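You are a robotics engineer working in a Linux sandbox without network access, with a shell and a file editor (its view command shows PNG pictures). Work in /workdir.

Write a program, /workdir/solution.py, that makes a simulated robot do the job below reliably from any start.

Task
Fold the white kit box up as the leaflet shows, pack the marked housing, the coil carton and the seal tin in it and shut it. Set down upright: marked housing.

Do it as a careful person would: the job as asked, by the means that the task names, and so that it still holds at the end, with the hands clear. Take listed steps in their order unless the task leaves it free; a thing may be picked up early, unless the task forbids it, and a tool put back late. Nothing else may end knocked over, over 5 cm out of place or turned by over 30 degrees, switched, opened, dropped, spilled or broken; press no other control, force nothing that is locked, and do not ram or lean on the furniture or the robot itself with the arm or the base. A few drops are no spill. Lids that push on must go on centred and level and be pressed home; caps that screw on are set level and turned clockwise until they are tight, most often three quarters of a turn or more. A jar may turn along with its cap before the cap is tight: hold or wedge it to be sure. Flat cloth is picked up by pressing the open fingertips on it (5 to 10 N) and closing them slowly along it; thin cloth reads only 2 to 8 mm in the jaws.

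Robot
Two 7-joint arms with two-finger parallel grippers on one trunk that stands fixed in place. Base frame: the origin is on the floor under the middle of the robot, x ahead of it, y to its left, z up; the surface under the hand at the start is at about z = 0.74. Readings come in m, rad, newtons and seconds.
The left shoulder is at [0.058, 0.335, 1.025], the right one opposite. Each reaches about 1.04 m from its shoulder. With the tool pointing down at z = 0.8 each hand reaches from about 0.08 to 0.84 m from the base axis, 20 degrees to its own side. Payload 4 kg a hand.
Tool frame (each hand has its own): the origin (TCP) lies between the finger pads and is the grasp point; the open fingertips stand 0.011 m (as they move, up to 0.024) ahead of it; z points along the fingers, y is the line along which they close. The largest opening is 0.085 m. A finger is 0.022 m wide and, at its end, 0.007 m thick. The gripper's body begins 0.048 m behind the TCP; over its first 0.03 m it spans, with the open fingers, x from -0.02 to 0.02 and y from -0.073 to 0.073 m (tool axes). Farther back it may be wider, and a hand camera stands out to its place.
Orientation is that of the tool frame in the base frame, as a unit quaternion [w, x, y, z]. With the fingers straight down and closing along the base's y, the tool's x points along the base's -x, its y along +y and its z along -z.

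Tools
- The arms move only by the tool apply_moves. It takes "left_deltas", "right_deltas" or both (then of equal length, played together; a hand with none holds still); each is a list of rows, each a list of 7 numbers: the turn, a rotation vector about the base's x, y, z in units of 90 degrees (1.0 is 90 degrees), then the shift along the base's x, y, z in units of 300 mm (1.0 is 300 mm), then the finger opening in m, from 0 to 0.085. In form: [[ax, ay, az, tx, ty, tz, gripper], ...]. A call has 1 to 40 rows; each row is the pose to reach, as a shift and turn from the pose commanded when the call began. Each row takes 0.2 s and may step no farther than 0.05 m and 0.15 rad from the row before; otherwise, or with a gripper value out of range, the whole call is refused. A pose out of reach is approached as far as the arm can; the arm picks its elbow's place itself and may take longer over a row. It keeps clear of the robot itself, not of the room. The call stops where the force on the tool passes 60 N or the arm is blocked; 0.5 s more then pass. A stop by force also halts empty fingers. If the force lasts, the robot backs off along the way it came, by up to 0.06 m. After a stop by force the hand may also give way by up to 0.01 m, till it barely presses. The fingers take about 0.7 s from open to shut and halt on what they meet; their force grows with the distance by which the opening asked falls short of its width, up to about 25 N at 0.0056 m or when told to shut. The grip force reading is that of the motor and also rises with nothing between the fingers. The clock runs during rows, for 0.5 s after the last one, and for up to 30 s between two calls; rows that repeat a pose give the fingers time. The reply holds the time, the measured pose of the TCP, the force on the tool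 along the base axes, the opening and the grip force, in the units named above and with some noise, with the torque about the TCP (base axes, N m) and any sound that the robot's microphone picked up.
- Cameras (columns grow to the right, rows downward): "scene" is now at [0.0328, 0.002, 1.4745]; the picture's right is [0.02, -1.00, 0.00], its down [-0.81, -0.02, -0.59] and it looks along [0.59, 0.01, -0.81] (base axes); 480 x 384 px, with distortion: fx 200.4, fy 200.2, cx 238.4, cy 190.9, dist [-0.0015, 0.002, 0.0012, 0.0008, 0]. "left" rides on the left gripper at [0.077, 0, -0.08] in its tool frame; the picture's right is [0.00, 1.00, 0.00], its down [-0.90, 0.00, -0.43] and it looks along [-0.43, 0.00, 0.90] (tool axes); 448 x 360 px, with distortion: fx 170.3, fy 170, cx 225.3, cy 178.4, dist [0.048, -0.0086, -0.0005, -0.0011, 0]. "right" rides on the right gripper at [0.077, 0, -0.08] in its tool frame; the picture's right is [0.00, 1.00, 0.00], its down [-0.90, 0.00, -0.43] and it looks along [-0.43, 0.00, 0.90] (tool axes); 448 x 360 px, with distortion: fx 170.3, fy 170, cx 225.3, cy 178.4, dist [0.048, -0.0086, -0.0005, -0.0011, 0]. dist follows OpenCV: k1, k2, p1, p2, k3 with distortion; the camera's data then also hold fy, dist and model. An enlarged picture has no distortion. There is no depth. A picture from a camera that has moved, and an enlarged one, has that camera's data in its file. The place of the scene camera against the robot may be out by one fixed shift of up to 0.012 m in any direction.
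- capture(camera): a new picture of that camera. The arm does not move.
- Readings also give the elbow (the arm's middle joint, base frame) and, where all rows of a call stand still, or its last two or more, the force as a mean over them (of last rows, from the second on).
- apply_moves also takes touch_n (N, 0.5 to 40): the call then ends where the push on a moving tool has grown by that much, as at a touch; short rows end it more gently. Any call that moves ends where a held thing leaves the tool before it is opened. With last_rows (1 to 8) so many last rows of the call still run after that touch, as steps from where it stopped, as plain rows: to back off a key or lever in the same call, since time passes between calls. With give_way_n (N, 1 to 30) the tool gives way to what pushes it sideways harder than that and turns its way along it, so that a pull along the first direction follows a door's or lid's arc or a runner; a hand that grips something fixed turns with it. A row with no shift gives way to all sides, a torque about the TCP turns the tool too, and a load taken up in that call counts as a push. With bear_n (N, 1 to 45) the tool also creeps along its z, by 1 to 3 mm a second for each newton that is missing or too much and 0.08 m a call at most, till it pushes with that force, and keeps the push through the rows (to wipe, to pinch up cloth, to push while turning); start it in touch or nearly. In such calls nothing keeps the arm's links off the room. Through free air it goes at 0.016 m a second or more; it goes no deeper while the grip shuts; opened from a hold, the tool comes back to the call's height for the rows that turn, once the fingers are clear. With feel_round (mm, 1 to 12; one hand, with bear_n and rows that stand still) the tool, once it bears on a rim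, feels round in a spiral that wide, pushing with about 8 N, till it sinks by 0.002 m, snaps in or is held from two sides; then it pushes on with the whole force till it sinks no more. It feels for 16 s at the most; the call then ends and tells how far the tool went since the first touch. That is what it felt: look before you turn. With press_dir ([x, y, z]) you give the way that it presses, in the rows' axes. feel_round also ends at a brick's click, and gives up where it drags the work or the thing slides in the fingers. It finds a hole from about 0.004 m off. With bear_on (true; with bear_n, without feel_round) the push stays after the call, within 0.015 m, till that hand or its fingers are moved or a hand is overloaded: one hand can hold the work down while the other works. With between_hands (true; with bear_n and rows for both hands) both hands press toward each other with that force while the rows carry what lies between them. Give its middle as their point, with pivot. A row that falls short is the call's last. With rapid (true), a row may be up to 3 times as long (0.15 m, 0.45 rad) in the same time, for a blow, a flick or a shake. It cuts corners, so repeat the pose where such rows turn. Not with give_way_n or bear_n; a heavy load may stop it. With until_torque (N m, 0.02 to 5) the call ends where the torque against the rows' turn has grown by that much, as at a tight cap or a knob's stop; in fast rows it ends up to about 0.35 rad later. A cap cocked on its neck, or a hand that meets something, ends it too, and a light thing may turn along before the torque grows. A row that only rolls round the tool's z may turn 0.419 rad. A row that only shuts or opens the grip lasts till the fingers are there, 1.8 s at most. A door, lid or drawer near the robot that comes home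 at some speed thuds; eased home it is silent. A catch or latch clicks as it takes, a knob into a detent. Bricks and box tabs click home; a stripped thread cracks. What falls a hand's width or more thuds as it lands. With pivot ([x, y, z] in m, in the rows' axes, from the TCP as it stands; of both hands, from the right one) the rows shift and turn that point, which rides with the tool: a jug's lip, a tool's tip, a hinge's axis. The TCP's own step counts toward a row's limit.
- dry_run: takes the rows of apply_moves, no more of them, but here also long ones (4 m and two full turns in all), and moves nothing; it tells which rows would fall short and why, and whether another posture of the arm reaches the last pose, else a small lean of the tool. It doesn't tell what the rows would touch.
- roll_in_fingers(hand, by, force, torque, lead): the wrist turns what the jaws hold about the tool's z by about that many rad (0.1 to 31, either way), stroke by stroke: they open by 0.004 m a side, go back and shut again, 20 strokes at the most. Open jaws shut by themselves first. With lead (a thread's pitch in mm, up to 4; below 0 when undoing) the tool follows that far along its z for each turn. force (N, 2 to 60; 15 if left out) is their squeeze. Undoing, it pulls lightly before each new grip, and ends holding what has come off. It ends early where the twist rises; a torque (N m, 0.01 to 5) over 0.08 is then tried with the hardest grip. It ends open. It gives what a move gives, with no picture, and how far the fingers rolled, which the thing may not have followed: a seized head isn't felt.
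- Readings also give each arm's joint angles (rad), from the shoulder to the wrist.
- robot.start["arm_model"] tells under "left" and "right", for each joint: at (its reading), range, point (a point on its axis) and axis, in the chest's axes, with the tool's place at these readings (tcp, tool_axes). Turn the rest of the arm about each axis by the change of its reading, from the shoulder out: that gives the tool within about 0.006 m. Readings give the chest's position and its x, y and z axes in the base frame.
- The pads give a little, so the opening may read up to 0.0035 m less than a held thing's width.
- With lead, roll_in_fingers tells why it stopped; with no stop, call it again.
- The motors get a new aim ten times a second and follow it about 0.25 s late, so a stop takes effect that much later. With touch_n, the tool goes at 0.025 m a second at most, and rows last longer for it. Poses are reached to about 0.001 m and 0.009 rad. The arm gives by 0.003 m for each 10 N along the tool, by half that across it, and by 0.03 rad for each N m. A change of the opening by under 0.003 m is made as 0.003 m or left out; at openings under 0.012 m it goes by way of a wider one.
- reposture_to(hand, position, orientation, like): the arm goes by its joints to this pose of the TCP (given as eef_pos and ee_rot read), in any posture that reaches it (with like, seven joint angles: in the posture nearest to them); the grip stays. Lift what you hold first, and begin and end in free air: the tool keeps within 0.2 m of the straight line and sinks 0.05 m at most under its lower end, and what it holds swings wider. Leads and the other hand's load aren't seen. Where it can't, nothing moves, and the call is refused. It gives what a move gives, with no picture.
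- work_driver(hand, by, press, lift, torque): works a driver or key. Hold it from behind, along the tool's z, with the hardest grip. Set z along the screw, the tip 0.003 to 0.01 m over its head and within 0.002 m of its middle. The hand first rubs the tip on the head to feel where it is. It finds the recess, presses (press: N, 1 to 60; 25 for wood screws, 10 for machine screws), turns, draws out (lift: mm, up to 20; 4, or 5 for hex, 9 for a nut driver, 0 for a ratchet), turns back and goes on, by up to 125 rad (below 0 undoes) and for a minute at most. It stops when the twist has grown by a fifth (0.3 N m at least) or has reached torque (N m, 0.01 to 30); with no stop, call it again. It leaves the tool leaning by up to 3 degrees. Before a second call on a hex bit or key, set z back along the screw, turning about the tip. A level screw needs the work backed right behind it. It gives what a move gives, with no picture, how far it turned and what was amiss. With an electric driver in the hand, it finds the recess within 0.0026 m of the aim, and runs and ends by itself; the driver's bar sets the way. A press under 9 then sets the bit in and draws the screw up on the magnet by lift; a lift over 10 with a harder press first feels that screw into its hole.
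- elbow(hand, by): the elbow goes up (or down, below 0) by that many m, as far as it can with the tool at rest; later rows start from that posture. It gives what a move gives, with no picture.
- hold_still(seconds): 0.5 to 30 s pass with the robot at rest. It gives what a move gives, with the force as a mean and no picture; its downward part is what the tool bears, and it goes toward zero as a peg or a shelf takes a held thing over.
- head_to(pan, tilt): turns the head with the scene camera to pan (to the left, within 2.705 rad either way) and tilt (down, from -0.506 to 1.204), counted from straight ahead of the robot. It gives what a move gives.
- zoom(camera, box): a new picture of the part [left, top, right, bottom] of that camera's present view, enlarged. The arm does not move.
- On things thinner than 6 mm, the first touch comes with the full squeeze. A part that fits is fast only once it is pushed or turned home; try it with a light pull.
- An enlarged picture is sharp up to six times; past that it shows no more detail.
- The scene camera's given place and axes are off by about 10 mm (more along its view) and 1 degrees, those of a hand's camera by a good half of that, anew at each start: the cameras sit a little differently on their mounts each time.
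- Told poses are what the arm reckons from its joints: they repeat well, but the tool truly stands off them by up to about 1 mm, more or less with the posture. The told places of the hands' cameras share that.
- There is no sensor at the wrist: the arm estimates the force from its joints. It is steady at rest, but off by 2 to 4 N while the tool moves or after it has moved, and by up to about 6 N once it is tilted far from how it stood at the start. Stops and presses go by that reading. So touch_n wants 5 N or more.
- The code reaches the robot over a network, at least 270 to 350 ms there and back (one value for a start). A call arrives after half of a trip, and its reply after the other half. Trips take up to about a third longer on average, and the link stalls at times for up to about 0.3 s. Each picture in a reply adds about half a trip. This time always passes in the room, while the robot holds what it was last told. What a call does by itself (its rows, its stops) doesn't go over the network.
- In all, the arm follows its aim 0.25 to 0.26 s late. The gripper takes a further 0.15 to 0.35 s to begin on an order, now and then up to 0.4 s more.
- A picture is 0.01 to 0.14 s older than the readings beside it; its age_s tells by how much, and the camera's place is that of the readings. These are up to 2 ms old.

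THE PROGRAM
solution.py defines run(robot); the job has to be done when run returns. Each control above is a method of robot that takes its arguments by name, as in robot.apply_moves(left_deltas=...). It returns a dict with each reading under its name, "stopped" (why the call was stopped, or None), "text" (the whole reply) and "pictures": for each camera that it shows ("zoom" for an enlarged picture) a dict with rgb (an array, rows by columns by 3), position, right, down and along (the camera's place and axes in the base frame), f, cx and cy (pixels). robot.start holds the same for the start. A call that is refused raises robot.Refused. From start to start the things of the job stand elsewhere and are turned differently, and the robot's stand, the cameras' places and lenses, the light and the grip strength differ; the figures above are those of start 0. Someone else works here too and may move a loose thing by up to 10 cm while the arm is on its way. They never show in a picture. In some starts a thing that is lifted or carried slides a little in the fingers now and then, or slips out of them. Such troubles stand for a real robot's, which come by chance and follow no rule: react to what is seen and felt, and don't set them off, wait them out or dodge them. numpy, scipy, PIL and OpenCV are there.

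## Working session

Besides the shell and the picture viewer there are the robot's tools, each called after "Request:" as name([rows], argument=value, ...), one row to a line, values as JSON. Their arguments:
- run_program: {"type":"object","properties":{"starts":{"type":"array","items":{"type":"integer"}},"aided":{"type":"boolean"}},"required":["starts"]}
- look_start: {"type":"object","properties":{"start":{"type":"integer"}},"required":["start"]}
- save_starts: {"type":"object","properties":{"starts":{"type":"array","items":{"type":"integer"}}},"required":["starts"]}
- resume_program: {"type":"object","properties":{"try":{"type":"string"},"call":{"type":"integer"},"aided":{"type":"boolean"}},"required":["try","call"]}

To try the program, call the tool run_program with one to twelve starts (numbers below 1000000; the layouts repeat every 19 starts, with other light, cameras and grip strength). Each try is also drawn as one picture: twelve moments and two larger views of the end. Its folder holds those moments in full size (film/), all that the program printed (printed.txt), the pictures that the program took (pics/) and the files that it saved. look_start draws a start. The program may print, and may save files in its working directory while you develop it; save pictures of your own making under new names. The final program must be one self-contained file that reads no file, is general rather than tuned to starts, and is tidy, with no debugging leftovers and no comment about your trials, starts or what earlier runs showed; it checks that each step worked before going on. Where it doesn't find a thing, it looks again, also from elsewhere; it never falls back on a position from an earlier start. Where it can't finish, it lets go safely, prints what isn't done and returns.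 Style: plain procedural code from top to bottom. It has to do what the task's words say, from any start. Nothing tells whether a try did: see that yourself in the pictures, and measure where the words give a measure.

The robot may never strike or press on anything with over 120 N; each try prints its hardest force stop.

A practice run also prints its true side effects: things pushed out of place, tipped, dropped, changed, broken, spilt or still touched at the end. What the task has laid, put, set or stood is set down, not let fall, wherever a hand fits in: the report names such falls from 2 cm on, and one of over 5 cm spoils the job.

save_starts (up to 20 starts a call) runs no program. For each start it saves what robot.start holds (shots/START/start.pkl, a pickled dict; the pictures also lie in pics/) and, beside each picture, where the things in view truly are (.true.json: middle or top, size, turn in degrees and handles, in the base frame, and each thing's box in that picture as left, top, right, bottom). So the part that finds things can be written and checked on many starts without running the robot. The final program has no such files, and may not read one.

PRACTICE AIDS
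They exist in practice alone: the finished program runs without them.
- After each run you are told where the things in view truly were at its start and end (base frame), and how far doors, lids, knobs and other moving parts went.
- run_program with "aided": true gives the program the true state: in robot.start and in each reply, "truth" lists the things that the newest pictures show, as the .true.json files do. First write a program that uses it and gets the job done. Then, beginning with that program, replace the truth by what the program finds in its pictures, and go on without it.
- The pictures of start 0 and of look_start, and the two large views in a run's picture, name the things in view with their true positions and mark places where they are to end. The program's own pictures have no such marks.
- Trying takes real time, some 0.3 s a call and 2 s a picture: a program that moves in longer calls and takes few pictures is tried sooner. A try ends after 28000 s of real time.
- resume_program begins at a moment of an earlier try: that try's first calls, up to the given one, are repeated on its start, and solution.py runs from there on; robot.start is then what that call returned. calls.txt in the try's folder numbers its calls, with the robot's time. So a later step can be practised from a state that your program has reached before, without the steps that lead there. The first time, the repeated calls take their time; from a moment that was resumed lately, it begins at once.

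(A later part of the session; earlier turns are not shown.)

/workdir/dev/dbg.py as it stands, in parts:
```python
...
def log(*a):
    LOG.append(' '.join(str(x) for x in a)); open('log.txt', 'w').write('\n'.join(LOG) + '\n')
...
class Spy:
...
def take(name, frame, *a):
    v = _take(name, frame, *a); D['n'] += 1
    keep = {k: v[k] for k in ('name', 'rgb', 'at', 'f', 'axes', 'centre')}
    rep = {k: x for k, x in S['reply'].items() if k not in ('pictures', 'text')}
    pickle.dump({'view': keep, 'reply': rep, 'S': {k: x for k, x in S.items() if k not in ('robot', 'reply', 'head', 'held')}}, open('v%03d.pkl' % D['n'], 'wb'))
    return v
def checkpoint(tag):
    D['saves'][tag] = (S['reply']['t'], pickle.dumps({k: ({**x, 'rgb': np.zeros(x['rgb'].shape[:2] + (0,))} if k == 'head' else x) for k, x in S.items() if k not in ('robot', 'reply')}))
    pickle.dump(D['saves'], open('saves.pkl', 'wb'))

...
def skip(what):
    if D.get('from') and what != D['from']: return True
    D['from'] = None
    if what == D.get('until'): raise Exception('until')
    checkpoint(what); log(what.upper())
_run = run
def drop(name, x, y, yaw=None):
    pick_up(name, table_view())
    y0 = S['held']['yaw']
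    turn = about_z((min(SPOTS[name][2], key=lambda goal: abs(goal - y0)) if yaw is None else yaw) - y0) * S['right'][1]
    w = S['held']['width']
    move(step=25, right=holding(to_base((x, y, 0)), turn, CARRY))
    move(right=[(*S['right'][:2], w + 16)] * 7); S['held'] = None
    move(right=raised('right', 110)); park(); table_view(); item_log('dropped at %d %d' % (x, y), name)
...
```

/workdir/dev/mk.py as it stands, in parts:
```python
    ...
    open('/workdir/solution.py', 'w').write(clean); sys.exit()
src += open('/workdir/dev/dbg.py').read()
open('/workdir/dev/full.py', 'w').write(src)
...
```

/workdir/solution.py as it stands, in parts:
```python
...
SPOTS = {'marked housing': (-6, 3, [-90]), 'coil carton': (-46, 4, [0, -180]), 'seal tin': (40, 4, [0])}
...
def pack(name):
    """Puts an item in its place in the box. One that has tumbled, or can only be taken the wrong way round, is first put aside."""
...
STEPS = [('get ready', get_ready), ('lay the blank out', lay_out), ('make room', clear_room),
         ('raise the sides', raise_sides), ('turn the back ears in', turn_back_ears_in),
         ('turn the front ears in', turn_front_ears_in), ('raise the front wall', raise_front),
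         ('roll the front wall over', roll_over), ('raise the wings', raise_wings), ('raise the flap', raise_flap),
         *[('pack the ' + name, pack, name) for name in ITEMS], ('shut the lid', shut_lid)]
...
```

Request:
resume_program(try="051_start59", call=178, aided=true)

```text
start 59: the program ran to its end; ended at 997 s after 268 calls; force stops 0; side effects: none; picture: runs/054_start59/film.png
truly, at the start (base frame, m): white kit box middle [0.402, 0.226, 0.741], turned -9.0 degrees; marked housing middle [0.545, -0.005, 0.756], turned -150.0 degrees; white kit box inside top [0.403, 0.227, 0.743], turned -9.0 degrees; coil carton middle [0.263, 0.018, 0.755], turned 80.0 degrees; seal tin middle [0.271, -0.143, 0.75], turned 60.0 degrees; white kit box right lid wing middle [0.519, 0.374, 0.741], turned to 0.0 degrees (shut 90.0, open 0.0); white kit box lid middle [0.427, 0.385, 0.741], turned to -0.0 degrees (shut 90.0, open 0.0); white kit box right back ear middle [0.517, 0.292, 0.741], turned to 0.0 degrees (shut 90.0, open 0.0); white kit box lid flap middle [0.438, 0.458, 0.741], turned to 0.0 degrees (shut 90.0, open 0.0); leaflet middle [0.695, 0.298, 0.873], turned -85.0 degrees; white kit box back wall middle [0.415, 0.308, 0.741], turned to -0.0 degrees (shut 90.0, open 0.0); white kit box left lid wing middle [0.336, 0.402, 0.741], turned to 0.0 degrees (shut 90.0, open 0.0); white kit box right side middle [0.504, 0.21, 0.741], turned to 0.0 degrees (shut 90.0, open 0.0); white kit box left back ear middle [0.313, 0.323, 0.741], turned to 0.0 degrees (shut 90.0, open 0.0); white kit box left side middle [0.301, 0.241, 0.741], turned to 0.0 degrees (shut 90.0, open 0.0); white kit box right front ear middle [0.491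, 0.126, 0.741], turned to -0.0 degrees (shut 90.0, open 0.0)
truly, at the end (base frame, m): white kit box middle [0.418, 0.207, 0.741], turned -2.0 degrees; white kit box inside top [0.418, 0.209, 0.743], turned -2.0 degrees; red air hose middle [0.41, -0.335, 0.743]; red plug middle [0.291, -0.365, 0.747], turned -90.0 degrees; yellow plug middle [0.291, -0.425, 0.747], turned -90.0 degrees; red plug middle [0.291, -0.305, 0.747], turned -90.0 degrees; white kit box back wall middle [0.42, 0.27, 0.763], turned to 87.1 degrees (shut 90.0, open 0.0); white kit box left back ear middle [0.362, 0.267, 0.763], turned to 89.3 degrees (shut 90.0, open 0.0); white kit box right back ear middle [0.477, 0.264, 0.763], turned to 89.3 degrees (shut 90.0, open 0.0); white kit box lid middle [0.418, 0.214, 0.784], turned to 92.9 degrees (shut 90.0, open 0.0); white kit box left lid wing middle [0.344, 0.214, 0.769], turned to 100.9 degrees (shut 90.0, open 0.0); white kit box left side middle [0.336, 0.209, 0.763], turned to 89.6 degrees (shut 90.0, open 0.0); white kit box right lid wing middle [0.492, 0.21, 0.769], turned to 100.1 degrees (shut 90.0, open 0.0); white kit box right side middle [0.499, 0.205, 0.763], turned to 89.6 degrees (shut 90.0, open 0.0); white kit box wall top middle [0.416, 0.149, 0.784], turned to 92.6 degrees (shut 90.0, open 0.0); leaflet middle [0.696, 0.299, 0.873], turned -84.0 degrees
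truly, parts that move: white kit box right lid wing turns from 90 (shut) to 0 (open) degrees: 0 at the start, 0 to 100.6 on the way, 100.1 at the end; white kit box lid turns from 90 (shut) to 0 (open) degrees: -0 at the start, -0 to 93 on the way, 92.9 at the end; white kit box right back ear turns from 90 (shut) to 0 (open) degrees: 0 at the start, 0 to 90.1 on the way, 89.3 at the end; white kit box lid flap turns from 90 (shut) to 0 (open) degrees: 0 at the start, 0 to 100.2 on the way, 86.4 at the end; white kit box back wall turns from 90 (shut) to 0 (open) degrees: -0 at the start, -0 to 90.6 on the way, 87.1 at the end; white kit box left lid wing turns from 90 (shut) to 0 (open) degrees: 0 at the start, 0 to 101.2 on the way, 100.9 at the end; white kit box right side turns from 90 (shut) to 0 (open) degrees: 0 at the start, 0 to 89.7 on the way, 89.6 at the end; white kit box left back ear turns from 90 (shut) to 0 (open) degrees: 0 at the start, 0 to 90.1 on the way, 89.3 at the end
Could not pack the seal tin: the fingers come down on something.
The box is folded, packed and shut.
```

```bash
cd /workdir; cut -c1-190 $(ls -d runs/* | tail -1)/log.txt | grep -vE '^  (lid|flap|opened|home|press)'
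```

```text
  sight ousing t418 err [ 0.2  0.5 -4.7 -0.4] tilt 0 res 0.5 box [ 134.1 -211.4   15.7] yaw -148 tilt=0 g85.0 F0 fz-0 tipz 75.3
  sight ousing t426 err [-1.8 -0.7 -4.7 -0.5] tilt 0 res 0.6 box [ 134.1 -211.4   15.7] yaw -148 tilt=0 g85.0 F0 fz-1 tipz 74.8
  plan 28 yaw -151 slant -0 height 7
  grip ousing t435 in tool [ 1.9  0.1 14.5] box [ 134.1 -210.4   15.7] yaw -149 tilt=0 g27.9 F40 fz1 tipz 7.6
  lift ousing t436 in tool [ 1.5  0.5 14.9] box [ 134.1 -211.4   66.7] yaw -149 tilt=0 g27.9 F40 fz-2 tipz 59.0
  dropped at 0 -73 ousing t447 in tool [273.7 396.7 246.6] box [  30.  -109.5   13.7] yaw 122 tilt=90 g85.0 F0 fz-1 tipz 249.4
  sight carton t452 err [-0.4  1.6  0.3  0. ] tilt 0 res 1.1 box [-148.4 -196.8   14.7] yaw 82 tilt=0 g85.0 F0 fz0 tipz 74.7
  sight carton t455 err [-0.4  1.   0.3 -0.2] tilt 0 res 0.9 box [-148.4 -196.8   14.7] yaw 82 tilt=0 g85.0 F0 fz-0 tipz 74.9
  plan 50 yaw -10 slant -0 height 11
  grip carton t464 in tool [-0.9 -0.2 17.5] box [-148.5 -195.8   14.7] yaw 82 tilt=0 g49.9 F40 fz-1 tipz 12.4
  lift carton t465 in tool [-1.3 -0.2 17.5] box [-147.5 -195.8   66.7] yaw 82 tilt=0 g49.9 F40 fz-1 tipz 64.4
  dropped at -50 -73 carton t476 in tool [346.9 364.6 235.6] box [-44.6 -88.7  24.7] yaw 161 tilt=90 g85.0 F0 fz-1 tipz 249.3
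  sight al tin t480 err [ -0.9   0.9   0.8 -58.5] tilt 0 res 0.1 box [-135.7 -357.5    9.7] yaw 62 tilt=0 g85.0 F0 fz0 tipz 73.9
  plan 48 yaw 30 slant -0 height 7
  grip al tin t488 in tool [-0.8 -0.2 17.9] box [-136.7 -356.6   10.7] yaw 61 tilt=0 g47.5 F39 fz-1 tipz 8.3
  lift al tin t490 in tool [-0.4 -0.  18.9] box [-136.7 -356.6   61.7] yaw 61 tilt=0 g47.5 F40 fz-1 tipz 60.4
  dropped at 48 -73 al tin t502 in tool [177.  516.5 235.6] box [178.1 -75.1  23.7] yaw 127 tilt=88 g85.0 F0 fz-0 tipz 249.7
PACK THE MARKED HOUSING
  sight ousing t507 err [ 5.3  5.2 -2.7 -1.1] tilt 0 res 0.8 box [  30.  -109.5   13.7] yaw 122 tilt=90 g85.0 F0 fz0 tipz 89.4
  sight ousing t511 err [ 5.3  5.2 -2.7 -1.1] tilt 0 res 0.8 box [  30.  -109.5   13.7] yaw 122 tilt=90 g85.0 F0 fz0 tipz 89.6
  sight ousing t514 err [ 5.3  5.2 -2.7 -1.1] tilt 0 res 0.8 box [  30.  -109.5   13.7] yaw 122 tilt=90 g85.0 F0 fz0 tipz 89.6
  sight ousing t517 err [ 5.3  5.2 -2.7 -1.1] tilt 0 res 0.8 box [  30.  -109.5   13.7] yaw 122 tilt=90 g85.0 F0 fz0 tipz 89.6
  tumbled ousing t517 err [ 3.4  3.8  0.9 -0.7] tilt 90 res 0.6 box [  30.  -109.5   13.7] yaw 122 tilt=90 g85.0 F0 fz0 tipz 89.6
  plan 32 yaw -61 slant -0 height 8
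  grip ousing t528 in tool [-1.6  0.2 16.9] box [  33.9 -106.4   13.7] yaw 123 tilt=90 g31.9 F41 fz-1 tipz 8.4
  lift ousing t530 in tool [-1.8  0.4 17.1] box [  33.9 -106.4   64.7] yaw 124 tilt=90 g31.9 F40 fz-1 tipz 59.6
  clearing marked housing [512. -24.] -6.667082296922552e-15
  carried ousing t534 in tool [-2.3 -0.  16.5] box [ 101.7 -232.4   65.7] yaw 115 tilt=90 g31.9 F40 fz-2 tipz 60.0
  down ousing t537 in tool [-1.9 -0.3 16.9] box [ 101.7 -232.4   13.7] yaw 115 tilt=90 g31.9 F40 fz1 tipz 8.4
  released ousing t541 in tool [-1.3 -0.  82.4] box [ 101.7 -232.4   13.7] yaw 115 tilt=90 g38.1 F0 fz-1 tipz 74.5
  sight ousing t549 err [ 6.3  3.4 -2.7 -0.9] tilt 0 res 0.8 box [ 101.7 -232.4   13.7] yaw 115 tilt=90 g85.0 F0 fz-0 tipz 89.6
  sight ousing t552 err [ 6.3  3.4 -2.7 -0.9] tilt 0 res 0.8 box [ 101.7 -232.4   13.7] yaw 115 tilt=90 g85.0 F0 fz-0 tipz 90.1
  sight ousing t556 err [ 6.3  3.4 -2.7 -0.9] tilt 0 res 0.8 box [ 101.7 -232.4   13.7] yaw 115 tilt=90 g85.0 F0 fz0 tipz 89.6
  sight ousing t559 err [ 6.3  3.4 -2.7 -0.9] tilt 0 res 0.8 box [ 101.7 -232.4   13.7] yaw 115 tilt=90 g85.0 F0 fz0 tipz 89.5
  tumbled ousing t559 err [ 3.8  2.4  0.9 -1. ] tilt 90 res 0.6 box [ 101.7 -232.4   13.7] yaw 115 tilt=90 g85.0 F0 fz0 tipz 89.5
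  plan 60 yaw 22 slant 90 height 8
  grip ousing t573 in tool [ 4.4 -0.3 14.9] box [ 101.7 -232.4   13.7] yaw 114 tilt=90 g60.1 F40 fz0 tipz 10.9
  lift ousing t575 in tool [ 5.1 -0.4 15.3] box [ 101.7 -232.4   63.7] yaw 114 tilt=90 g60.1 F40 fz-2 tipz 61.3
  clearing marked housing [616.   4.] 55.0
  carried ousing t580 in tool [ 4.6  0.  15. ] box [ 203.7 -197.4   71.7] yaw 22 tilt=35 g60.1 F40 fz2 tipz 66.4
  down ousing t584 in tool [ 4.4 -0.1 15.3] box [ 203.7 -196.4   20.7] yaw 22 tilt=35 g60.1 F40 fz4 tipz 15.8
  released ousing t588 in tool [-52.5   0.5  43.7] box [ 207.  -206.3   15.7] yaw 22 tilt=0 g66.0 F0 fz0 tipz 74.5
  sight ousing t597 err [ 0.1  1.6 -4.7  0.4] tilt 0 res 0.6 box [ 207.  -206.3   15.7] yaw 22 tilt=0 g85.0 F0 fz0 tipz 90.5
  sight ousing t602 err [ 0.1  1.6 -4.7  0.4] tilt 0 res 0.6 box [ 207.  -206.3   15.7] yaw 22 tilt=0 g85.0 F0 fz0 tipz 90.6
  sight ousing t605 err [ 0.1  1.6 -4.7  0.4] tilt 0 res 0.6 box [ 207.  -206.3   15.7] yaw 22 tilt=0 g85.0 F0 fz-0 tipz 90.6
  sight ousing t608 err [ 0.1  1.6 -4.7  0.4] tilt 0 res 0.6 box [ 207.  -206.3   15.7] yaw 22 tilt=0 g85.0 F0 fz-1 tipz 90.2
  tumbled ousing t608 err [-0.5  1.  -3.3 -0. ] tilt 1 res 0.6 box [ 207.  -206.3   15.7] yaw 22 tilt=0 g85.0 F0 fz-1 tipz 90.2
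  plan 28 yaw 20 slant -0 height 8
  grip ousing t623 in tool [-0.8 -0.3 15.1] box [ 207.  -206.3   15.7] yaw 21 tilt=0 g27.9 F40 fz0 tipz 8.2
  lift ousing t624 in tool [-1.9  0.  15.2] box [ 208.  -205.2   67.7] yaw 21 tilt=0 g27.9 F39 fz-2 tipz 60.3
  look v27 moved 2.6 q0.81 s0.75 err -0.8,-1.1,0.5
  carried ousing t630 in tool [-0.9  0.9 14.8] box [-5.5  2.  67.7] yaw -90 tilt=0 g27.9 F40 fz-1 tipz 59.9
  down ousing t633 in tool [-1.2  0.7 15. ] box [-5.5  1.  18.7] yaw -90 tilt=0 g27.9 F40 fz2 tipz 11.1
  released ousing t637 in tool [-1.2  0.6 78.6] box [-5.5  1.  18.7] yaw -90 tilt=0 g34.1 F0 fz-1 tipz 75.3
  cap 0.114593536
  look v29 moved 0.3 q0.86 s1.00 err -0.3,-0.9,0.7
  packed [-8.  -4.4]
PACK THE COIL CARTON
  sight carton t650 NONE res 2.5 box [-43.8 -85.9  24.7] yaw 161 tilt=90 g85.0 F0 fz-1 tipz 90.6
  sight carton t653 err [ 6.8 -2.2 -9.7 14.9] tilt 0 res 1.7 box [-43.8 -85.9  24.7] yaw 161 tilt=90 g85.0 F0 fz-0 tipz 89.7
  sight carton t657 err [ 6.8 -2.2 -9.7 14.9] tilt 0 res 1.7 box [-43.8 -85.9  24.7] yaw 161 tilt=90 g85.0 F0 fz-0 tipz 90.2
  sight carton t660 err [ 6.8 -2.2 -9.7 14.9] tilt 0 res 1.7 box [-43.8 -85.9  24.7] yaw 161 tilt=90 g85.0 F0 fz-0 tipz 90.2
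  tumbled carton t660 err [-0.5  1.3  0.1 16.2] tilt 90 res 0.8 box [-43.8 -85.9  24.7] yaw 161 tilt=90 g85.0 F0 fz-0 tipz 90.2
  plan 36 yaw -95 slant -90 height 15
  grip carton t670 in tool [-1.4  0.4 14.1] box [-43.8 -85.9  24.7] yaw -174 tilt=90 g36.1 F40 fz2 tipz 17.0
  lift carton t672 in tool [-1.3  0.5 14. ] box [-43.8 -85.9  75.7] yaw 145 tilt=90 g36.1 F40 fz-1 tipz 67.9
  clearing coil carton [280. -36.] -25.0
  carried carton t676 in tool [-0.8 -0.  13.9] box [-128.2 -248.4   80.7] yaw 113 tilt=65 g36.1 F40 fz-2 tipz 73.2
  down carton t680 in tool [-0.5 -0.  13.9] box [-129.2 -248.4   28.7] yaw 113 tilt=65 g36.1 F40 fz0 tipz 21.3
  released carton t683 in tool [12.3  0.5 71.2] box [-123.9 -259.3   24.7] yaw -68 tilt=90 g42.0 F0 fz-2 tipz 75.4
  sight carton t692 NONE res 2.0 box [-123.9 -259.3   24.7] yaw -68 tilt=90 g85.0 F0 fz-0 tipz 90.8
  sight carton t695 NONE res 2.4 box [-123.9 -259.3   24.7] yaw -68 tilt=90 g85.0 F0 fz-1 tipz 90.8
  sight carton t700 NONE res 2.3 box [-123.9 -259.3   24.7] yaw -68 tilt=90 g85.0 F0 fz1 tipz 90.5
  sight carton t703 NONE res 2.5 box [-123.9 -259.3   24.7] yaw -68 tilt=90 g85.0 F0 fz0 tipz 90.5
  tumbled carton t703 err [-0.9 -0.  -0.7 23.9] tilt 88 res 0.7 box [-123.9 -259.3   24.7] yaw -68 tilt=90 g85.0 F0 fz0 tipz 90.5
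  plan 36 yaw -250 slant 88 height 16
  grip carton t715 in tool [ 0.5 -0.4 14. ] box [-123.9 -259.3   24.7] yaw 44 tilt=90 g36.1 F39 fz0 tipz 16.9
  lift carton t716 in tool [ 0.7 -0.8 13.8] box [-123.9 -259.3   76.7] yaw 48 tilt=90 g36.1 F40 fz-1 tipz 68.7
  clearing coil carton [508. -40.] 55.0
  carried carton t724 in tool [ 0.7  0.1 14.1] box [  98.8 -242.9   78.7] yaw -68 tilt=35 g36.1 F40 fz1 tipz 73.8
  down carton t728 in tool [ 0.8  0.3 14.2] box [  98.8 -242.9   26.7] yaw -68 tilt=35 g36.1 F40 fz4 tipz 21.7
  released carton t732 in tool [-60.2   0.3  40.3] box [ 103.1 -255.7   14.7] yaw -68 tilt=0 g42.0 F0 fz2 tipz 75.0
  sight carton t740 err [ 0.1  0.8  0.3 -0.3] tilt 0 res 0.8 box [ 103.1 -255.7   14.7] yaw -68 tilt=0 g85.0 F0 fz-0 tipz 89.4
  sight carton t744 err [ 0.1  0.8  0.3 -0.3] tilt 0 res 0.8 box [ 103.1 -255.7   14.7] yaw -68 tilt=0 g85.0 F0 fz0 tipz 89.3
  sight carton t748 err [ 0.1  0.8  0.3 -0.3] tilt 0 res 0.8 box [ 103.1 -255.7   14.7] yaw -68 tilt=0 g85.0 F0 fz-1 tipz 89.9
  sight carton t751 err [ 0.1  0.8  0.3 -0.3] tilt 0 res 0.8 box [ 103.1 -255.7   14.7] yaw -68 tilt=0 g85.0 F0 fz0 tipz 90.0
  tumbled carton t751 err [ 0.2  0.6 -0.7 -0.6] tilt 0 res 1.0 box [ 103.1 -255.7   14.7] yaw -68 tilt=0 g85.0 F0 fz0 tipz 90.0
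  plan 50 yaw 19 slant -0 height 11
  grip carton t765 in tool [ 0.1 -0.1 18. ] box [ 103.1 -255.7   14.7] yaw -68 tilt=0 g49.9 F39 fz-1 tipz 12.9
  lift carton t767 in tool [ 0.1  0.3 17.7] box [ 103.1 -255.7   66.7] yaw -68 tilt=0 g49.9 F40 fz-2 tipz 64.6
  look v46 moved 0.4 q0.92 s0.62 err -1.1,-1.0,0.4
  carried carton t772 in tool [-0.4  0.6 17.5] box [-45.8   4.   66.7] yaw -89 tilt=0 g49.9 F40 fz-2 tipz 64.4
  down carton t775 in tool [ 0.4  0.3 17.8] box [-45.8   4.   17.7] yaw -89 tilt=0 g49.9 F40 fz1 tipz 15.7
  released carton t779 in tool [-0.1  0.5 75.5] box [-45.8   4.   17.7] yaw -89 tilt=0 g56.1 F0 fz-1 tipz 74.6
  look v47 moved 0.6 q0.93 s1.00 err -0.3,-0.6,0.6
  packed [-45.4   3.6]
PACK THE SEAL TIN
  sight al tin t791 NONE res 13.7 box [178.8 -72.2  23.7] yaw 127 tilt=88 g85.0 F0 fz-0 tipz 90.4
  sight al tin t795 NONE res 13.7 box [178.8 -72.2  23.7] yaw 127 tilt=88 g85.0 F0 fz-1 tipz 90.3
  sight al tin t799 NONE res 13.7 box [178.8 -72.2  23.7] yaw 127 tilt=88 g84.7 F0 fz0 tipz 89.5
  sight al tin t802 NONE res 13.7 box [178.8 -72.2  23.7] yaw 127 tilt=88 g85.0 F0 fz0 tipz 89.8
  tumbled al tin t802 err [  7.8  -0.1   2.2 -41.4] tilt 85 res 1.6 box [178.8 -72.2  23.7] yaw 127 tilt=88 g85.0 F0 fz0 tipz 89.8
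  plan 48 yaw -96 slant -85 height 16
SNAG pack the seal tin the fingers come down on something
  look v55 moved 1.2 q0.93 s1.00 err -0.4,-0.6,0.6
  sight al tin t822 NONE res 13.9 box [178.8 -72.3  23.7] yaw 127 tilt=88 g85.0 F0 fz-1 tipz 90.6
  sight al tin t826 NONE res 13.9 box [178.8 -72.3  23.7] yaw 127 tilt=88 g85.0 F0 fz-1 tipz 90.1
  sight al tin t830 NONE res 13.9 box [178.8 -72.3  23.7] yaw 127 tilt=88 g85.0 F0 fz-0 tipz 90.6
  sight al tin t833 NONE res 13.9 box [178.8 -72.3  23.7] yaw 127 tilt=88 g85.0 F0 fz0 tipz 90.5
  tumbled al tin t833 err [-12.4  -3.4   3.7 -33.5] tilt 74 res 1.7 box [178.8 -72.3  23.7] yaw 127 tilt=88 g85.0 F0 fz0 tipz 90.5
  plan 48 yaw -88 slant -74 height 17
  grip al tin t844 in tool [ 5.3  0.6 16.2] box [166.8 -71.6  23.7] yaw 15 tilt=88 g47.3 F40 fz1 tipz 19.7
  lift al tin t845 in tool [ 5.   0.3 16.2] box [166.8 -71.6  73.7] yaw 15 tilt=88 g47.3 F40 fz-0 tipz 69.7
  clearing seal tin [604. -32.] -25.0
  carried al tin t850 in tool [ 5.4  0.1 16.1] box [ 193.3 -231.    69.7] yaw 91 tilt=63 g47.3 F40 fz-1 tipz 68.2
  down al tin t853 in tool [ 5.6  0.2 16.9] box [ 193.3 -231.    24.7] yaw 91 tilt=63 g47.3 F40 fz0 tipz 24.0
  released al tin t857 in tool [51.4  1.7 67.4] box [ 186.7 -212.1    9.7] yaw 101 tilt=0 g53.9 F0 fz-1 tipz 75.1
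  sight al tin t867 err [-0.3  1.2  0.8 -7.9] tilt 0 res 0.2 box [ 186.7 -212.1    9.7] yaw 101 tilt=0 g85.0 F0 fz-1 tipz 91.1
  sight al tin t870 err [-0.3  1.2  0.8 -7.9] tilt 0 res 0.2 box [ 186.7 -212.1    9.7] yaw 101 tilt=0 g84.7 F0 fz0 tipz 90.3
  sight al tin t875 err [-0.3  1.2  0.8 -7.9] tilt 0 res 0.2 box [ 186.7 -212.1    9.7] yaw 101 tilt=0 g84.7 F0 fz0 tipz 90.2
  sight al tin t878 err [-0.3  1.2  0.8 -7.9] tilt 0 res 0.2 box [ 186.7 -212.1    9.7] yaw 101 tilt=0 g85.0 F0 fz0 tipz 90.2
  tumbled al tin t878 err [ -0.4   1.   -0.9 -79.8] tilt 0 res 1.2 box [ 186.7 -212.1    9.7] yaw 101 tilt=0 g85.0 F0 fz0 tipz 90.2
  plan 48 yaw 19 slant -0 height 7
  grip al tin t892 in tool [-0.3  0.2 17.9] box [ 186.7 -211.1   10.7] yaw 101 tilt=0 g47.3 F41 fz0 tipz 8.4
  lift al tin t894 in tool [-0.7  0.3 18.6] box [ 186.7 -212.1   62.7] yaw 101 tilt=0 g47.3 F39 fz-1 tipz 61.0
  look v66 moved 0.4 q0.93 s0.75 err -1.0,-0.9,0.4
  carried al tin t899 in tool [ 0.1  0.5 18.3] box [40.3  3.4 62.7] yaw 80 tilt=0 g47.3 F39 fz0 tipz 60.8
  down al tin t902 in tool [-0.2  0.3 18.8] box [40.3  3.4 12.7] yaw 80 tilt=0 g47.3 F40 fz2 tipz 11.3
  released al tin t906 in tool [10.5  0.1 80.7] box [40.3  3.4 12.7] yaw 80 tilt=0 g53.9 F0 fz-1 tipz 75.3
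  look v67 moved 0.5 q0.93 s1.00 err -0.3,-0.5,0.6
  packed [46.4  6.3]
SHUT THE LID
  look v69 moved 0.5 q0.92 s1.00 err -1.0,-0.7,0.3
  look v70 moved 0.1 q0.93 s0.86 err -0.9,-0.8,0.4
  look v71 moved 1.9 q0.80 s0.71 err -0.8,-0.6,0.3 B=93(91) Lid=24(27) Fl=61(56)
  look v72 moved 0.5 q0.98 s1.00 err -1.1,-1.1,0.1 B=90(87) Lid=92(93) Fl=90(?)
  shut t997 Ls=90 LBe=89 RBe=89 B=87 Lid=93 Lw=101 Rw=100 off -1.1,-1.1,0.1 | L -26,241,250 F-2,0,1 g85 R -1,-588,250 F-0,0,-1 g85
end t997 cpu 18
```

```bash
cd /workdir; cat >> dev/dbg.py <<'EOF'
def with_drops(robot, share=1.0):
    rng = np.random.default_rng(int(1e4 * robot.start['left_eef_pos'][0]) + int(1e4 * abs(robot.start['right_eef_pos'][1])) + int(100 * robot.start['pictures']['scene']['f']))
    done = set()
    def pack_dropping(name):
        if name not in done:
            done.add(name)
            if rng.random() < share:
                x = SPOTS[name][0] + rng.uniform(-35, 35); y = -58 + rng.uniform(-25, 35)
                drop(name, x, y, min(SPOTS[name][2], key=abs) - rng.uniform(-5, 30))
        pack(name)
    for i, st in enumerate(STEPS):
        if st[1] is pack: STEPS[i] = (st[0], pack_dropping, st[2])
    _run(Spy(robot))
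EOF
sed -i "s/^code = .*/code = {'JOB': '_run(Spy(robot))', 'DROPS': 'with_drops(robot, 0.7)'}.get(sys.argv[1], 'begin(Spy(robot))\\\\n' + sys.argv[1])/" dev/mk.py; grep -n "^code" dev/mk.py
# keep the saved views small: only those of the packing phase
python3 - <<'EOF'
p='/workdir/dev/dbg.py'; s=open(p).read()
s=s.replace("    pickle.dump({'view': keep,","    if D.get('keep'): pickle.dump({'view': keep,")
s=s.replace("    checkpoint(what); log(what.upper())","    checkpoint(what); log(what.upper()); D['keep'] = what[:4] in ('pack', 'shut')")
open(p,'w').write(s)
EOF
python3 dev/mk.py DROPS; tail -12 solution.py
```

```text
21:code = {'JOB': '_run(Spy(robot))', 'DROPS': 'with_drops(robot, 0.7)'}.get(sys.argv[1], 'begin(Spy(robot))\n' + sys.argv[1])
    for i, st in enumerate(STEPS):
        if st[1] is pack: STEPS[i] = (st[0], pack_dropping, st[2])
    _run(Spy(robot))

_begin = begin
def begin(robot):
    _begin(robot); D['until'] = None; 
def run(robot):
    try:
        with_drops(robot, 0.7)
    except Exception as e: log('ERR', traceback.format_exc()[-600:])
    log('end t%.0f cpu %.0f' % (S['reply']['t'], time.process_time()))
```

Request:
run_program(starts=[64,65,66,67,68,69,70,71,72,73], aided=true)

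```text
start 64: the program ran to its end; ended at 899 s after 405 calls; force stops 0; side effects: none; picture: runs/055_start64/film.png
truly, at the start (base frame, m): white kit box middle [0.388, 0.206, 0.741], turned 20.0 degrees; marked housing middle [0.345, -0.037, 0.756], turned 142.0 degrees; white kit box inside top [0.388, 0.208, 0.743], turned 20.0 degrees; coil carton middle [0.253, 0.061, 0.755], turned -116.0 degrees; seal tin middle [0.575, -0.082, 0.75], turned -62.0 degrees; white kit box right back ear middle [0.457, 0.319, 0.741], turned to 0.0 degrees (shut 90.0, open 0.0); white kit box right side middle [0.485, 0.241, 0.741], turned to 0.0 degrees (shut 90.0, open 0.0); white kit box back wall middle [0.36, 0.284, 0.741], turned to -0.0 degrees (shut 90.0, open 0.0); white kit box right lid wing middle [0.42, 0.392, 0.741], turned to 0.0 degrees (shut 90.0, open 0.0); white kit box inner wall middle [0.433, 0.081, 0.741], turned to 0.0 degrees (shut 90.0, open 0.0); white kit box lid middle [0.333, 0.358, 0.741], turned to -0.0 degrees (shut 90.0, open 0.0); white kit box right front ear middle [0.514, 0.161, 0.741], turned to -0.0 degrees (shut 90.0, open 0.0); leaflet middle [0.725, 0.228, 0.873], turned -101.0 degrees; white kit box wall top middle [0.425, 0.104, 0.741], turned to -0.0 degrees (shut 90.0, open 0.0); white kit box front wall middle [0.417, 0.128, 0.741], turned to -0.0 degrees (shut 90.0, open 0.0); red air hose middle [0.41, -0.335, 0.743]
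truly, at the end (base frame, m): white kit box middle [0.436, 0.233, 0.741], turned 0.0 degrees; marked housing middle [0.431, 0.239, 0.759], turned 91.0 degrees; white kit box inside top [0.436, 0.235, 0.743], turned 0.0 degrees; coil carton middle [0.391, 0.239, 0.758], turned 91.0 degrees; seal tin middle [0.476, 0.24, 0.753], turned 84.0 degrees; red air hose middle [0.41, -0.335, 0.743]; red plug middle [0.291, -0.365, 0.747], turned -90.0 degrees; yellow plug middle [0.291, -0.425, 0.747], turned -90.0 degrees; red plug middle [0.291, -0.305, 0.747], turned -90.0 degrees; white kit box back wall middle [0.435, 0.296, 0.763], turned to 87.1 degrees (shut 90.0, open 0.0); white kit box left back ear middle [0.378, 0.291, 0.763], turned to 89.3 degrees (shut 90.0, open 0.0); white kit box right back ear middle [0.493, 0.292, 0.763], turned to 89.3 degrees (shut 90.0, open 0.0); white kit box lid middle [0.436, 0.24, 0.784], turned to 93.1 degrees (shut 90.0, open 0.0); white kit box left lid wing middle [0.36, 0.237, 0.769], turned to 94.6 degrees (shut 90.0, open 0.0); white kit box left side middle [0.354, 0.233, 0.763], turned to 89.6 degrees (shut 90.0, open 0.0); white kit box right lid wing middle [0.511, 0.238, 0.769], turned to 96.2 degrees (shut 90.0, open 0.0)
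truly, parts that move: white kit box right back ear turns from 90 (shut) to 0 (open) degrees: 0 at the start, -3.1 to 155.9 on the way, 89.3 at the end; white kit box right side turns from 90 (shut) to 0 (open) degrees: 0 at the start, 0 to 135.9 on the way, 89.6 at the end; white kit box back wall turns from 90 (shut) to 0 (open) degrees: -0 at the start, -0.7 to 90.6 on the way, 87.1 at the end; white kit box right lid wing turns from 90 (shut) to 0 (open) degrees: 0 at the start, 0 to 163.8 on the way, 96.2 at the end; white kit box inner wall turns from 90 (shut) to 0 (open) degrees: 0 at the start, 0 to 121.4 on the way, 86.9 at the end; white kit box lid turns from 90 (shut) to 0 (open) degrees: -0 at the start, -0.1 to 93.1 on the way, 93.1 at the end; white kit box right front ear turns from 90 (shut) to 0 (open) degrees: -0 at the start, -3.2 to 156.6 on the way, 89.5 at the end; white kit box wall top turns from 90 (shut) to 0 (open) degrees: -0 at the start, -0 to 95.1 on the way, 92.2 at the end
Could not pack the marked housing: the marked housing is not in the fingers.
Could not pack the seal tin: the fingers come down on something.
The box is folded, packed and shut.

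start 65: the program ran to its end; ended at 941 s after 400 calls; force stops 0; side effects: none; picture: runs/055_start65/film.png
truly, at the start (base frame, m): white kit box middle [0.376, 0.166, 0.741], turned 175.0 degrees; marked housing middle [0.296, -0.182, 0.756], turned -79.0 degrees; white kit box inside top [0.376, 0.164, 0.743], turned 175.0 degrees; coil carton middle [0.518, -0.124, 0.755], turned -56.0 degrees; seal tin middle [0.439, -0.143, 0.75], turned -28.0 degrees; white kit box left front ear middle [0.486, 0.243, 0.741], turned to -0.0 degrees (shut 90.0, open 0.0); white kit box left side middle [0.479, 0.158, 0.741], turned to 0.0 degrees (shut 90.0, open 0.0); leaflet middle [0.696, 0.18, 0.873], turned -103.0 degrees; white kit box front wall middle [0.383, 0.249, 0.741], turned to -0.0 degrees (shut 90.0, open 0.0); white kit box wall top middle [0.385, 0.274, 0.741], turned to -0.0 degrees (shut 90.0, open 0.0); white kit box inner wall middle [0.387, 0.298, 0.741], turned to 0.0 degrees (shut 90.0, open 0.0); white kit box left back ear middle [0.472, 0.075, 0.741], turned to 0.0 degrees (shut 90.0, open 0.0); white kit box back wall middle [0.369, 0.083, 0.741], turned to -0.0 degrees (shut 90.0, open 0.0); red air hose middle [0.41, -0.385, 0.743]; white kit box right front ear middle [0.281, 0.26, 0.741], turned to -0.0 degrees (shut 90.0, open 0.0); white kit box right side middle [0.273, 0.175, 0.741], turned to 0.0 degrees (shut 90.0, open 0.0)
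truly, at the end (base frame, m): white kit box middle [0.391, 0.148, 0.741], turned 0.0 degrees; white kit box inside top [0.391, 0.15, 0.743], turned 0.0 degrees; coil carton middle [0.348, 0.154, 0.758], turned -90.0 degrees; seal tin middle [0.434, 0.154, 0.753], turned -76.0 degrees; red air hose middle [0.41, -0.385, 0.743]; red plug middle [0.291, -0.355, 0.747], turned -90.0 degrees; red plug middle [0.291, -0.415, 0.747], turned -90.0 degrees; yellow plug middle [0.291, -0.475, 0.747], turned -90.0 degrees; white kit box back wall middle [0.391, 0.211, 0.763], turned to 87.0 degrees (shut 90.0, open 0.0); white kit box left back ear middle [0.334, 0.207, 0.763], turned to 89.3 degrees (shut 90.0, open 0.0); white kit box lid middle [0.391, 0.156, 0.784], turned to 92.9 degrees (shut 90.0, open 0.0); white kit box right lid wing middle [0.468, 0.153, 0.769], turned to 91.6 degrees (shut 90.0, open 0.0); white kit box left lid wing middle [0.315, 0.153, 0.769], turned to 94.2 degrees (shut 90.0, open 0.0); white kit box right side middle [0.473, 0.148, 0.763], turned to 89.6 degrees (shut 90.0, open 0.0); white kit box left side middle [0.31, 0.149, 0.763], turned to 89.6 degrees (shut 90.0, open 0.0); white kit box wall top middle [0.391, 0.09, 0.784], turned to 92.5 degrees (shut 90.0, open 0.0)
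truly, parts that move: white kit box left front ear turns from 90 (shut) to 0 (open) degrees: -0 at the start, -5.2 to 153.5 on the way, 89.5 at the end; white kit box left side turns from 90 (shut) to 0 (open) degrees: 0 at the start, -0.1 to 136.9 on the way, 89.6 at the end; white kit box front wall turns from 90 (shut) to 0 (open) degrees: -0 at the start, -0 to 91.5 on the way, 89.3 at the end; white kit box wall top turns from 90 (shut) to 0 (open) degrees: -0 at the start, -0 to 95.1 on the way, 92.5 at the end; white kit box inner wall turns from 90 (shut) to 0 (open) degrees: 0 at the start, 0 to 121.4 on the way, 86.6 at the end; white kit box left back ear turns from 90 (shut) to 0 (open) degrees: 0 at the start, -5.2 to 153.4 on the way, 89.3 at the end; white kit box back wall turns from 90 (shut) to 0 (open) degrees: -0 at the start, -0.4 to 90.6 on the way, 87 at the end; white kit box right front ear turns from 90 (shut) to 0 (open) degrees: -0 at the start, -5.9 to 155.6 on the way, 89.5 at the end
The box is folded, packed and shut.

start 66: the program ran to its end; ended at 753 s after 332 calls; force stops 0; side effects: none; picture: runs/055_start66/film.png
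truly, at the start (base frame, m): white kit box middle [0.458, 0.259, 0.741], turned -13.0 degrees; marked housing middle [0.495, -0.148, 0.756], turned -162.0 degrees; white kit box inside top [0.458, 0.261, 0.743], turned -13.0 degrees; coil carton middle [0.524, -0.039, 0.755], turned 77.0 degrees; seal tin middle [0.377, 0.044, 0.75], turned -128.0 degrees; white kit box lid middle [0.494, 0.416, 0.741], turned to -0.0 degrees (shut 90.0, open 0.0); white kit box right lid wing middle [0.585, 0.398, 0.741], turned to 0.0 degrees (shut 90.0, open 0.0); white kit box back wall middle [0.476, 0.34, 0.741], turned to -0.0 degrees (shut 90.0, open 0.0); white kit box right back ear middle [0.576, 0.317, 0.741], turned to 0.0 degrees (shut 90.0, open 0.0); white kit box lid flap middle [0.51, 0.488, 0.741], turned to 0.0 degrees (shut 90.0, open 0.0); white kit box left lid wing middle [0.404, 0.44, 0.741], turned to 0.0 degrees (shut 90.0, open 0.0); white kit box left back ear middle [0.376, 0.363, 0.741], turned to 0.0 degrees (shut 90.0, open 0.0); white kit box right side middle [0.558, 0.236, 0.741], turned to 0.0 degrees (shut 90.0, open 0.0); leaflet middle [0.777, 0.264, 0.873], turned -88.0 degrees; white kit box left side middle [0.357, 0.282, 0.741], turned to 0.0 degrees (shut 90.0, open 0.0); white kit box front wall middle [0.439, 0.178, 0.741], turned to -0.0 degrees (shut 90.0, open 0.0)
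truly, at the end (base frame, m): white kit box middle [0.46, 0.26, 0.741], turned -3.0 degrees; white kit box inside top [0.46, 0.261, 0.743], turned -3.0 degrees; coil carton middle [0.416, 0.27, 0.758], turned -93.0 degrees; seal tin middle [0.503, 0.265, 0.753], turned -171.0 degrees; red plug middle [0.341, -0.365, 0.747], turned -90.0 degrees; yellow plug middle [0.341, -0.425, 0.747], turned -90.0 degrees; red air hose middle [0.46, -0.335, 0.743]; red plug middle [0.341, -0.305, 0.747], turned -90.0 degrees; white kit box left back ear middle [0.406, 0.321, 0.763], turned to 89.3 degrees (shut 90.0, open 0.0); white kit box back wall middle [0.463, 0.322, 0.763], turned to 87.1 degrees (shut 90.0, open 0.0); white kit box lid middle [0.461, 0.267, 0.784], turned to 93.5 degrees (shut 90.0, open 0.0); white kit box left lid wing middle [0.385, 0.268, 0.768], turned to 94.0 degrees (shut 90.0, open 0.0); white kit box right back ear middle [0.52, 0.315, 0.763], turned to 89.3 degrees (shut 90.0, open 0.0); white kit box left side middle [0.379, 0.264, 0.763], turned to 89.5 degrees (shut 90.0, open 0.0); white kit box right lid wing middle [0.536, 0.261, 0.768], turned to 94.1 degrees (shut 90.0, open 0.0); white kit box wall top middle [0.457, 0.201, 0.784], turned to 91.5 degrees (shut 90.0, open 0.0)
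truly, parts that move: white kit box lid turns from 90 (shut) to 0 (open) degrees: -0 at the start, -0.1 to 93.5 on the way, 93.5 at the end; white kit box right lid wing turns from 90 (shut) to 0 (open) degrees: 0 at the start, 0 to 160.5 on the way, 94.1 at the end; white kit box back wall turns from 90 (shut) to 0 (open) degrees: -0 at the start, -0.3 to 90.6 on the way, 87.1 at the end; white kit box right back ear turns from 90 (shut) to 0 (open) degrees: 0 at the start, -4.5 to 155.6 on the way, 89.3 at the end; white kit box lid flap turns from 90 (shut) to 0 (open) degrees: 0 at the start, 0 to 103.5 on the way, 86 at the end; white kit box left lid wing turns from 90 (shut) to 0 (open) degrees: 0 at the start, 0 to 159.9 on the way, 94 at the end; white kit box left back ear turns from 90 (shut) to 0 (open) degrees: 0 at the start, -9.1 to 152.2 on the way, 89.3 at the end; white kit box right side turns from 90 (shut) to 0 (open) degrees: 0 at the start, 0 to 136.6 on the way, 89.5 at the end
Could not pack the seal tin: the seal tin is not in the fingers.
The box is folded, packed and shut.

start 67: the program ran to its end; ended at 906 s after 402 calls; force stops 0; side effects: none; picture: runs/055_start67/film.png
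truly, at the start (base frame, m): white kit box middle [0.396, 0.129, 0.741], turned -2.0 degrees; marked housing middle [0.517, -0.022, 0.756], turned -158.0 degrees; white kit box inside top [0.396, 0.131, 0.743], turned -2.0 degrees; coil carton middle [0.625, -0.094, 0.755], turned -75.0 degrees; seal tin middle [0.287, -0.056, 0.75], turned -16.0 degrees; white kit box right lid wing middle [0.494, 0.29, 0.741], turned to 0.0 degrees (shut 90.0, open 0.0); white kit box right back ear middle [0.502, 0.208, 0.741], turned to 0.0 degrees (shut 90.0, open 0.0); white kit box lid middle [0.402, 0.29, 0.741], turned to -0.0 degrees (shut 90.0, open 0.0); white kit box back wall middle [0.399, 0.212, 0.741], turned to -0.0 degrees (shut 90.0, open 0.0); white kit box lid flap middle [0.404, 0.364, 0.741], turned to 0.0 degrees (shut 90.0, open 0.0); white kit box right side middle [0.499, 0.126, 0.741], turned to 0.0 degrees (shut 90.0, open 0.0); white kit box left lid wing middle [0.309, 0.296, 0.741], turned to 0.0 degrees (shut 90.0, open 0.0); white kit box left back ear middle [0.296, 0.215, 0.741], turned to 0.0 degrees (shut 90.0, open 0.0); red air hose middle [0.41, -0.335, 0.743]; leaflet middle [0.763, 0.189, 0.873], turned -94.0 degrees; white kit box right front ear middle [0.496, 0.04, 0.741], turned to -0.0 degrees (shut 90.0, open 0.0)
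truly, at the end (base frame, m): white kit box middle [0.438, 0.193, 0.741], turned -3.0 degrees; marked housing middle [0.431, 0.135, 0.802], turned 94.0 degrees; white kit box inside top [0.438, 0.195, 0.743], turned -3.0 degrees; coil carton middle [0.625, -0.094, 0.755], turned -75.0 degrees; seal tin middle [0.287, -0.056, 0.75], turned -16.0 degrees; white kit box lid flap middle [0.449, 0.42, 0.755], turned to 53.8 degrees (shut 90.0, open 0.0); white kit box left lid wing middle [0.37, 0.36, 0.757], turned to 94.6 degrees (shut 90.0, open 0.0); red air hose middle [0.41, -0.335, 0.743]; red plug middle [0.291, -0.365, 0.747], turned -90.0 degrees; yellow plug middle [0.291, -0.425, 0.747], turned -90.0 degrees; white kit box lid middle [0.445, 0.354, 0.742], turned to 0.0 degrees (shut 90.0, open 0.0); red plug middle [0.291, -0.305, 0.747], turned -90.0 degrees; white kit box right lid wing middle [0.522, 0.353, 0.757], turned to 93.1 degrees (shut 90.0, open 0.0); white kit box left back ear middle [0.383, 0.255, 0.763], turned to 87.1 degrees (shut 90.0, open 0.0); white kit box back wall middle [0.442, 0.276, 0.741], turned to -0.0 degrees (shut 90.0, open 0.0); white kit box right back ear middle [0.498, 0.249, 0.763], turned to 88.6 degrees (shut 90.0, open 0.0)
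truly, parts that move: white kit box right lid wing turns from 90 (shut) to 0 (open) degrees: 0 at the start, 0 to 157.9 on the way, 93.1 at the end; white kit box right back ear turns from 90 (shut) to 0 (open) degrees: 0 at the start, -6.1 to 154.7 on the way, 88.6 at the end; white kit box lid turns from 90 (shut) to 0 (open) degrees: -0 at the start, -0.1 to 0.2 on the way, 0 at the end; white kit box back wall turns from 90 (shut) to 0 (open) degrees: -0 at the start, -0.8 to 1.1 on the way, -0 at the end; white kit box lid flap turns from 90 (shut) to 0 (open) degrees: 0 at the start, 0 to 96.5 on the way, 53.8 at the end; white kit box right side turns from 90 (shut) to 0 (open) degrees: 0 at the start, 0 to 137.3 on the way, 89.5 at the end; white kit box left lid wing turns from 90 (shut) to 0 (open) degrees: 0 at the start, 0 to 160.1 on the way, 94.6 at the end; white kit box left back ear turns from 90 (shut) to 0 (open) degrees: 0 at the start, -8 to 152.4 on the way, 87.1 at the end
Could not pack the marked housing: the marked housing does not come to stand.
Could not pack the marked housing: the marked housing does not come to stand.
Could not pack the marked housing: the marked housing does not come to stand.
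Could not pack the marked housing: the marked housing does not come to stand.
Could not pack the marked housing: the marked housing does not come to stand.
Could not pack the marked housing: the marked housing does not come to stand.
Could not pack the marked housing: the marked housing does not come to stand.
Could not pack the marked housing: the marked housing does not come to stand.
Not done: pack the marked housing, pack the coil carton, pack the seal tin, shut the lid.

start 68: the program ran to its end; ended at 915 s after 386 calls; force stops 0; side effects: none; picture: runs/055_start68/film.png
truly, at the start (base frame, m): white kit box middle [0.595, 0.2, 0.741], turned 174.0 degrees; marked housing middle [0.618, -0.145, 0.756], turned 75.0 degrees; white kit box inside top [0.595, 0.198, 0.743], turned 174.0 degrees; coil carton middle [0.535, -0.207, 0.755], turned 162.0 degrees; seal tin middle [0.758, -0.102, 0.75], turned 20.0 degrees; red plug middle [0.441, -0.405, 0.747], turned -90.0 degrees; white kit box right side middle [0.493, 0.21, 0.741], turned to 0.0 degrees (shut 90.0, open 0.0); white kit box right front ear middle [0.502, 0.295, 0.741], turned to -0.0 degrees (shut 90.0, open 0.0); white kit box right back ear middle [0.484, 0.128, 0.741], turned to 0.0 degrees (shut 90.0, open 0.0); red air hose middle [0.56, -0.435, 0.743]; white kit box front wall middle [0.604, 0.283, 0.741], turned to -0.0 degrees (shut 90.0, open 0.0); red plug middle [0.441, -0.465, 0.747], turned -90.0 degrees; white kit box wall top middle [0.606, 0.307, 0.741], turned to -0.0 degrees (shut 90.0, open 0.0); white kit box back wall middle [0.587, 0.117, 0.741], turned to -0.0 degrees (shut 90.0, open 0.0); white kit box inner wall middle [0.609, 0.332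, 0.741], turned to 0.0 degrees (shut 90.0, open 0.0); white kit box right lid wing middle [0.486, 0.046, 0.741], turned to 0.0 degrees (shut 90.0, open 0.0)
truly, at the end (base frame, m): white kit box middle [0.506, 0.143, 0.741], turned -1.0 degrees; marked housing middle [0.501, 0.148, 0.759], turned 89.0 degrees; white kit box inside top [0.506, 0.145, 0.743], turned -1.0 degrees; coil carton middle [0.461, 0.15, 0.758], turned 89.0 degrees; seal tin middle [0.547, 0.149, 0.753], turned 11.0 degrees; red plug middle [0.441, -0.405, 0.747], turned -90.0 degrees; red plug middle [0.441, -0.465, 0.747], turned -90.0 degrees; yellow plug middle [0.441, -0.525, 0.747], turned -90.0 degrees; red air hose middle [0.56, -0.435, 0.743]; white kit box left back ear middle [0.45, 0.203, 0.763], turned to 89.3 degrees (shut 90.0, open 0.0); white kit box back wall middle [0.508, 0.206, 0.763], turned to 87.1 degrees (shut 90.0, open 0.0); white kit box left lid wing middle [0.43, 0.149, 0.768], turned to 93.0 degrees (shut 90.0, open 0.0); white kit box right back ear middle [0.565, 0.201, 0.763], turned to 89.3 degrees (shut 90.0, open 0.0); white kit box lid middle [0.507, 0.15, 0.784], turned to 93.6 degrees (shut 90.0, open 0.0); white kit box left side middle [0.425, 0.145, 0.763], turned to 89.3 degrees (shut 90.0, open 0.0); white kit box right lid wing middle [0.583, 0.146, 0.768], turned to 91.3 degrees (shut 90.0, open 0.0)
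truly, parts that move: white kit box right side turns from 90 (shut) to 0 (open) degrees: 0 at the start, 0 to 135.4 on the way, 89.3 at the end; white kit box right front ear turns from 90 (shut) to 0 (open) degrees: -0 at the start, -2.2 to 154.2 on the way, 89.5 at the end; white kit box right back ear turns from 90 (shut) to 0 (open) degrees: 0 at the start, -2.2 to 154.2 on the way, 89.3 at the end; white kit box front wall turns from 90 (shut) to 0 (open) degrees: -0 at the start, -0 to 91.8 on the way, 89.3 at the end; white kit box wall top turns from 90 (shut) to 0 (open) degrees: -0 at the start, -0 to 92.5 on the way, 90.6 at the end; white kit box back wall turns from 90 (shut) to 0 (open) degrees: -0 at the start, -0.4 to 90.6 on the way, 87.1 at the end; white kit box inner wall turns from 90 (shut) to 0 (open) degrees: 0 at the start, 0 to 123.1 on the way, 88.4 at the end; white kit box right lid wing turns from 90 (shut) to 0 (open) degrees: 0 at the start, 0 to 156.4 on the way, 91.3 at the end
The box is folded, packed and shut.

start 69: the program ran to its end; ended at 790 s after 357 calls; force stops 0; side effects: coil carton was let fall 4 cm into its place; picture: runs/055_start69/film.png
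truly, at the start (base frame, m): white kit box middle [0.454, 0.152, 0.741], turned -3.0 degrees; marked housing middle [0.461, -0.198, 0.756], turned 101.0 degrees; white kit box inside top [0.454, 0.153, 0.743], turned -3.0 degrees; coil carton middle [0.374, -0.121, 0.755], turned 73.0 degrees; seal tin middle [0.57, -0.194, 0.75], turned -49.0 degrees; white kit box right side middle [0.557, 0.147, 0.741], turned to 0.0 degrees (shut 90.0, open 0.0); white kit box right back ear middle [0.561, 0.229, 0.741], turned to 0.0 degrees (shut 90.0, open 0.0); white kit box back wall middle [0.458, 0.235, 0.741], turned to -0.0 degrees (shut 90.0, open 0.0); white kit box right front ear middle [0.553, 0.062, 0.741], turned to -0.0 degrees (shut 90.0, open 0.0); white kit box front wall middle [0.45, 0.069, 0.741], turned to -0.0 degrees (shut 90.0, open 0.0); white kit box wall top middle [0.449, 0.044, 0.741], turned to -0.0 degrees (shut 90.0, open 0.0); white kit box right lid wing middle [0.555, 0.311, 0.741], turned to 0.0 degrees (shut 90.0, open 0.0); white kit box inner wall middle [0.448, 0.019, 0.741], turned to 0.0 degrees (shut 90.0, open 0.0); white kit box lid middle [0.462, 0.313, 0.741], turned to -0.0 degrees (shut 90.0, open 0.0); white kit box left side middle [0.351, 0.157, 0.741], turned to 0.0 degrees (shut 90.0, open 0.0); white kit box left back ear middle [0.355, 0.239, 0.741], turned to 0.0 degrees (shut 90.0, open 0.0)
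truly, at the end (base frame, m): white kit box middle [0.467, 0.151, 0.741], turned -2.0 degrees; marked housing middle [0.463, 0.157, 0.759], turned 88.0 degrees; white kit box inside top [0.467, 0.153, 0.743], turned -2.0 degrees; coil carton middle [0.416, 0.124, 0.768], turned -69.0 degrees; seal tin middle [0.57, -0.194, 0.75], turned -49.0 degrees; red plug middle [0.341, -0.405, 0.747], turned -90.0 degrees; white kit box lid flap middle [0.475, 0.379, 0.755], turned to 54.0 degrees (shut 90.0, open 0.0); red air hose middle [0.46, -0.435, 0.743]; red plug middle [0.341, -0.465, 0.747], turned -90.0 degrees; white kit box left lid wing middle [0.397, 0.318, 0.757], turned to 93.7 degrees (shut 90.0, open 0.0); yellow plug middle [0.341, -0.525, 0.747], turned -90.0 degrees; white kit box lid middle [0.473, 0.313, 0.742], turned to 0.0 degrees (shut 90.0, open 0.0); white kit box right lid wing middle [0.549, 0.312, 0.757], turned to 94.0 degrees (shut 90.0, open 0.0); white kit box left back ear middle [0.412, 0.213, 0.763], turned to 87.4 degrees (shut 90.0, open 0.0); white kit box back wall middle [0.47, 0.235, 0.741], turned to 0.0 degrees (shut 90.0, open 0.0); white kit box right back ear middle [0.527, 0.208, 0.763], turned to 89.4 degrees (shut 90.0, open 0.0)
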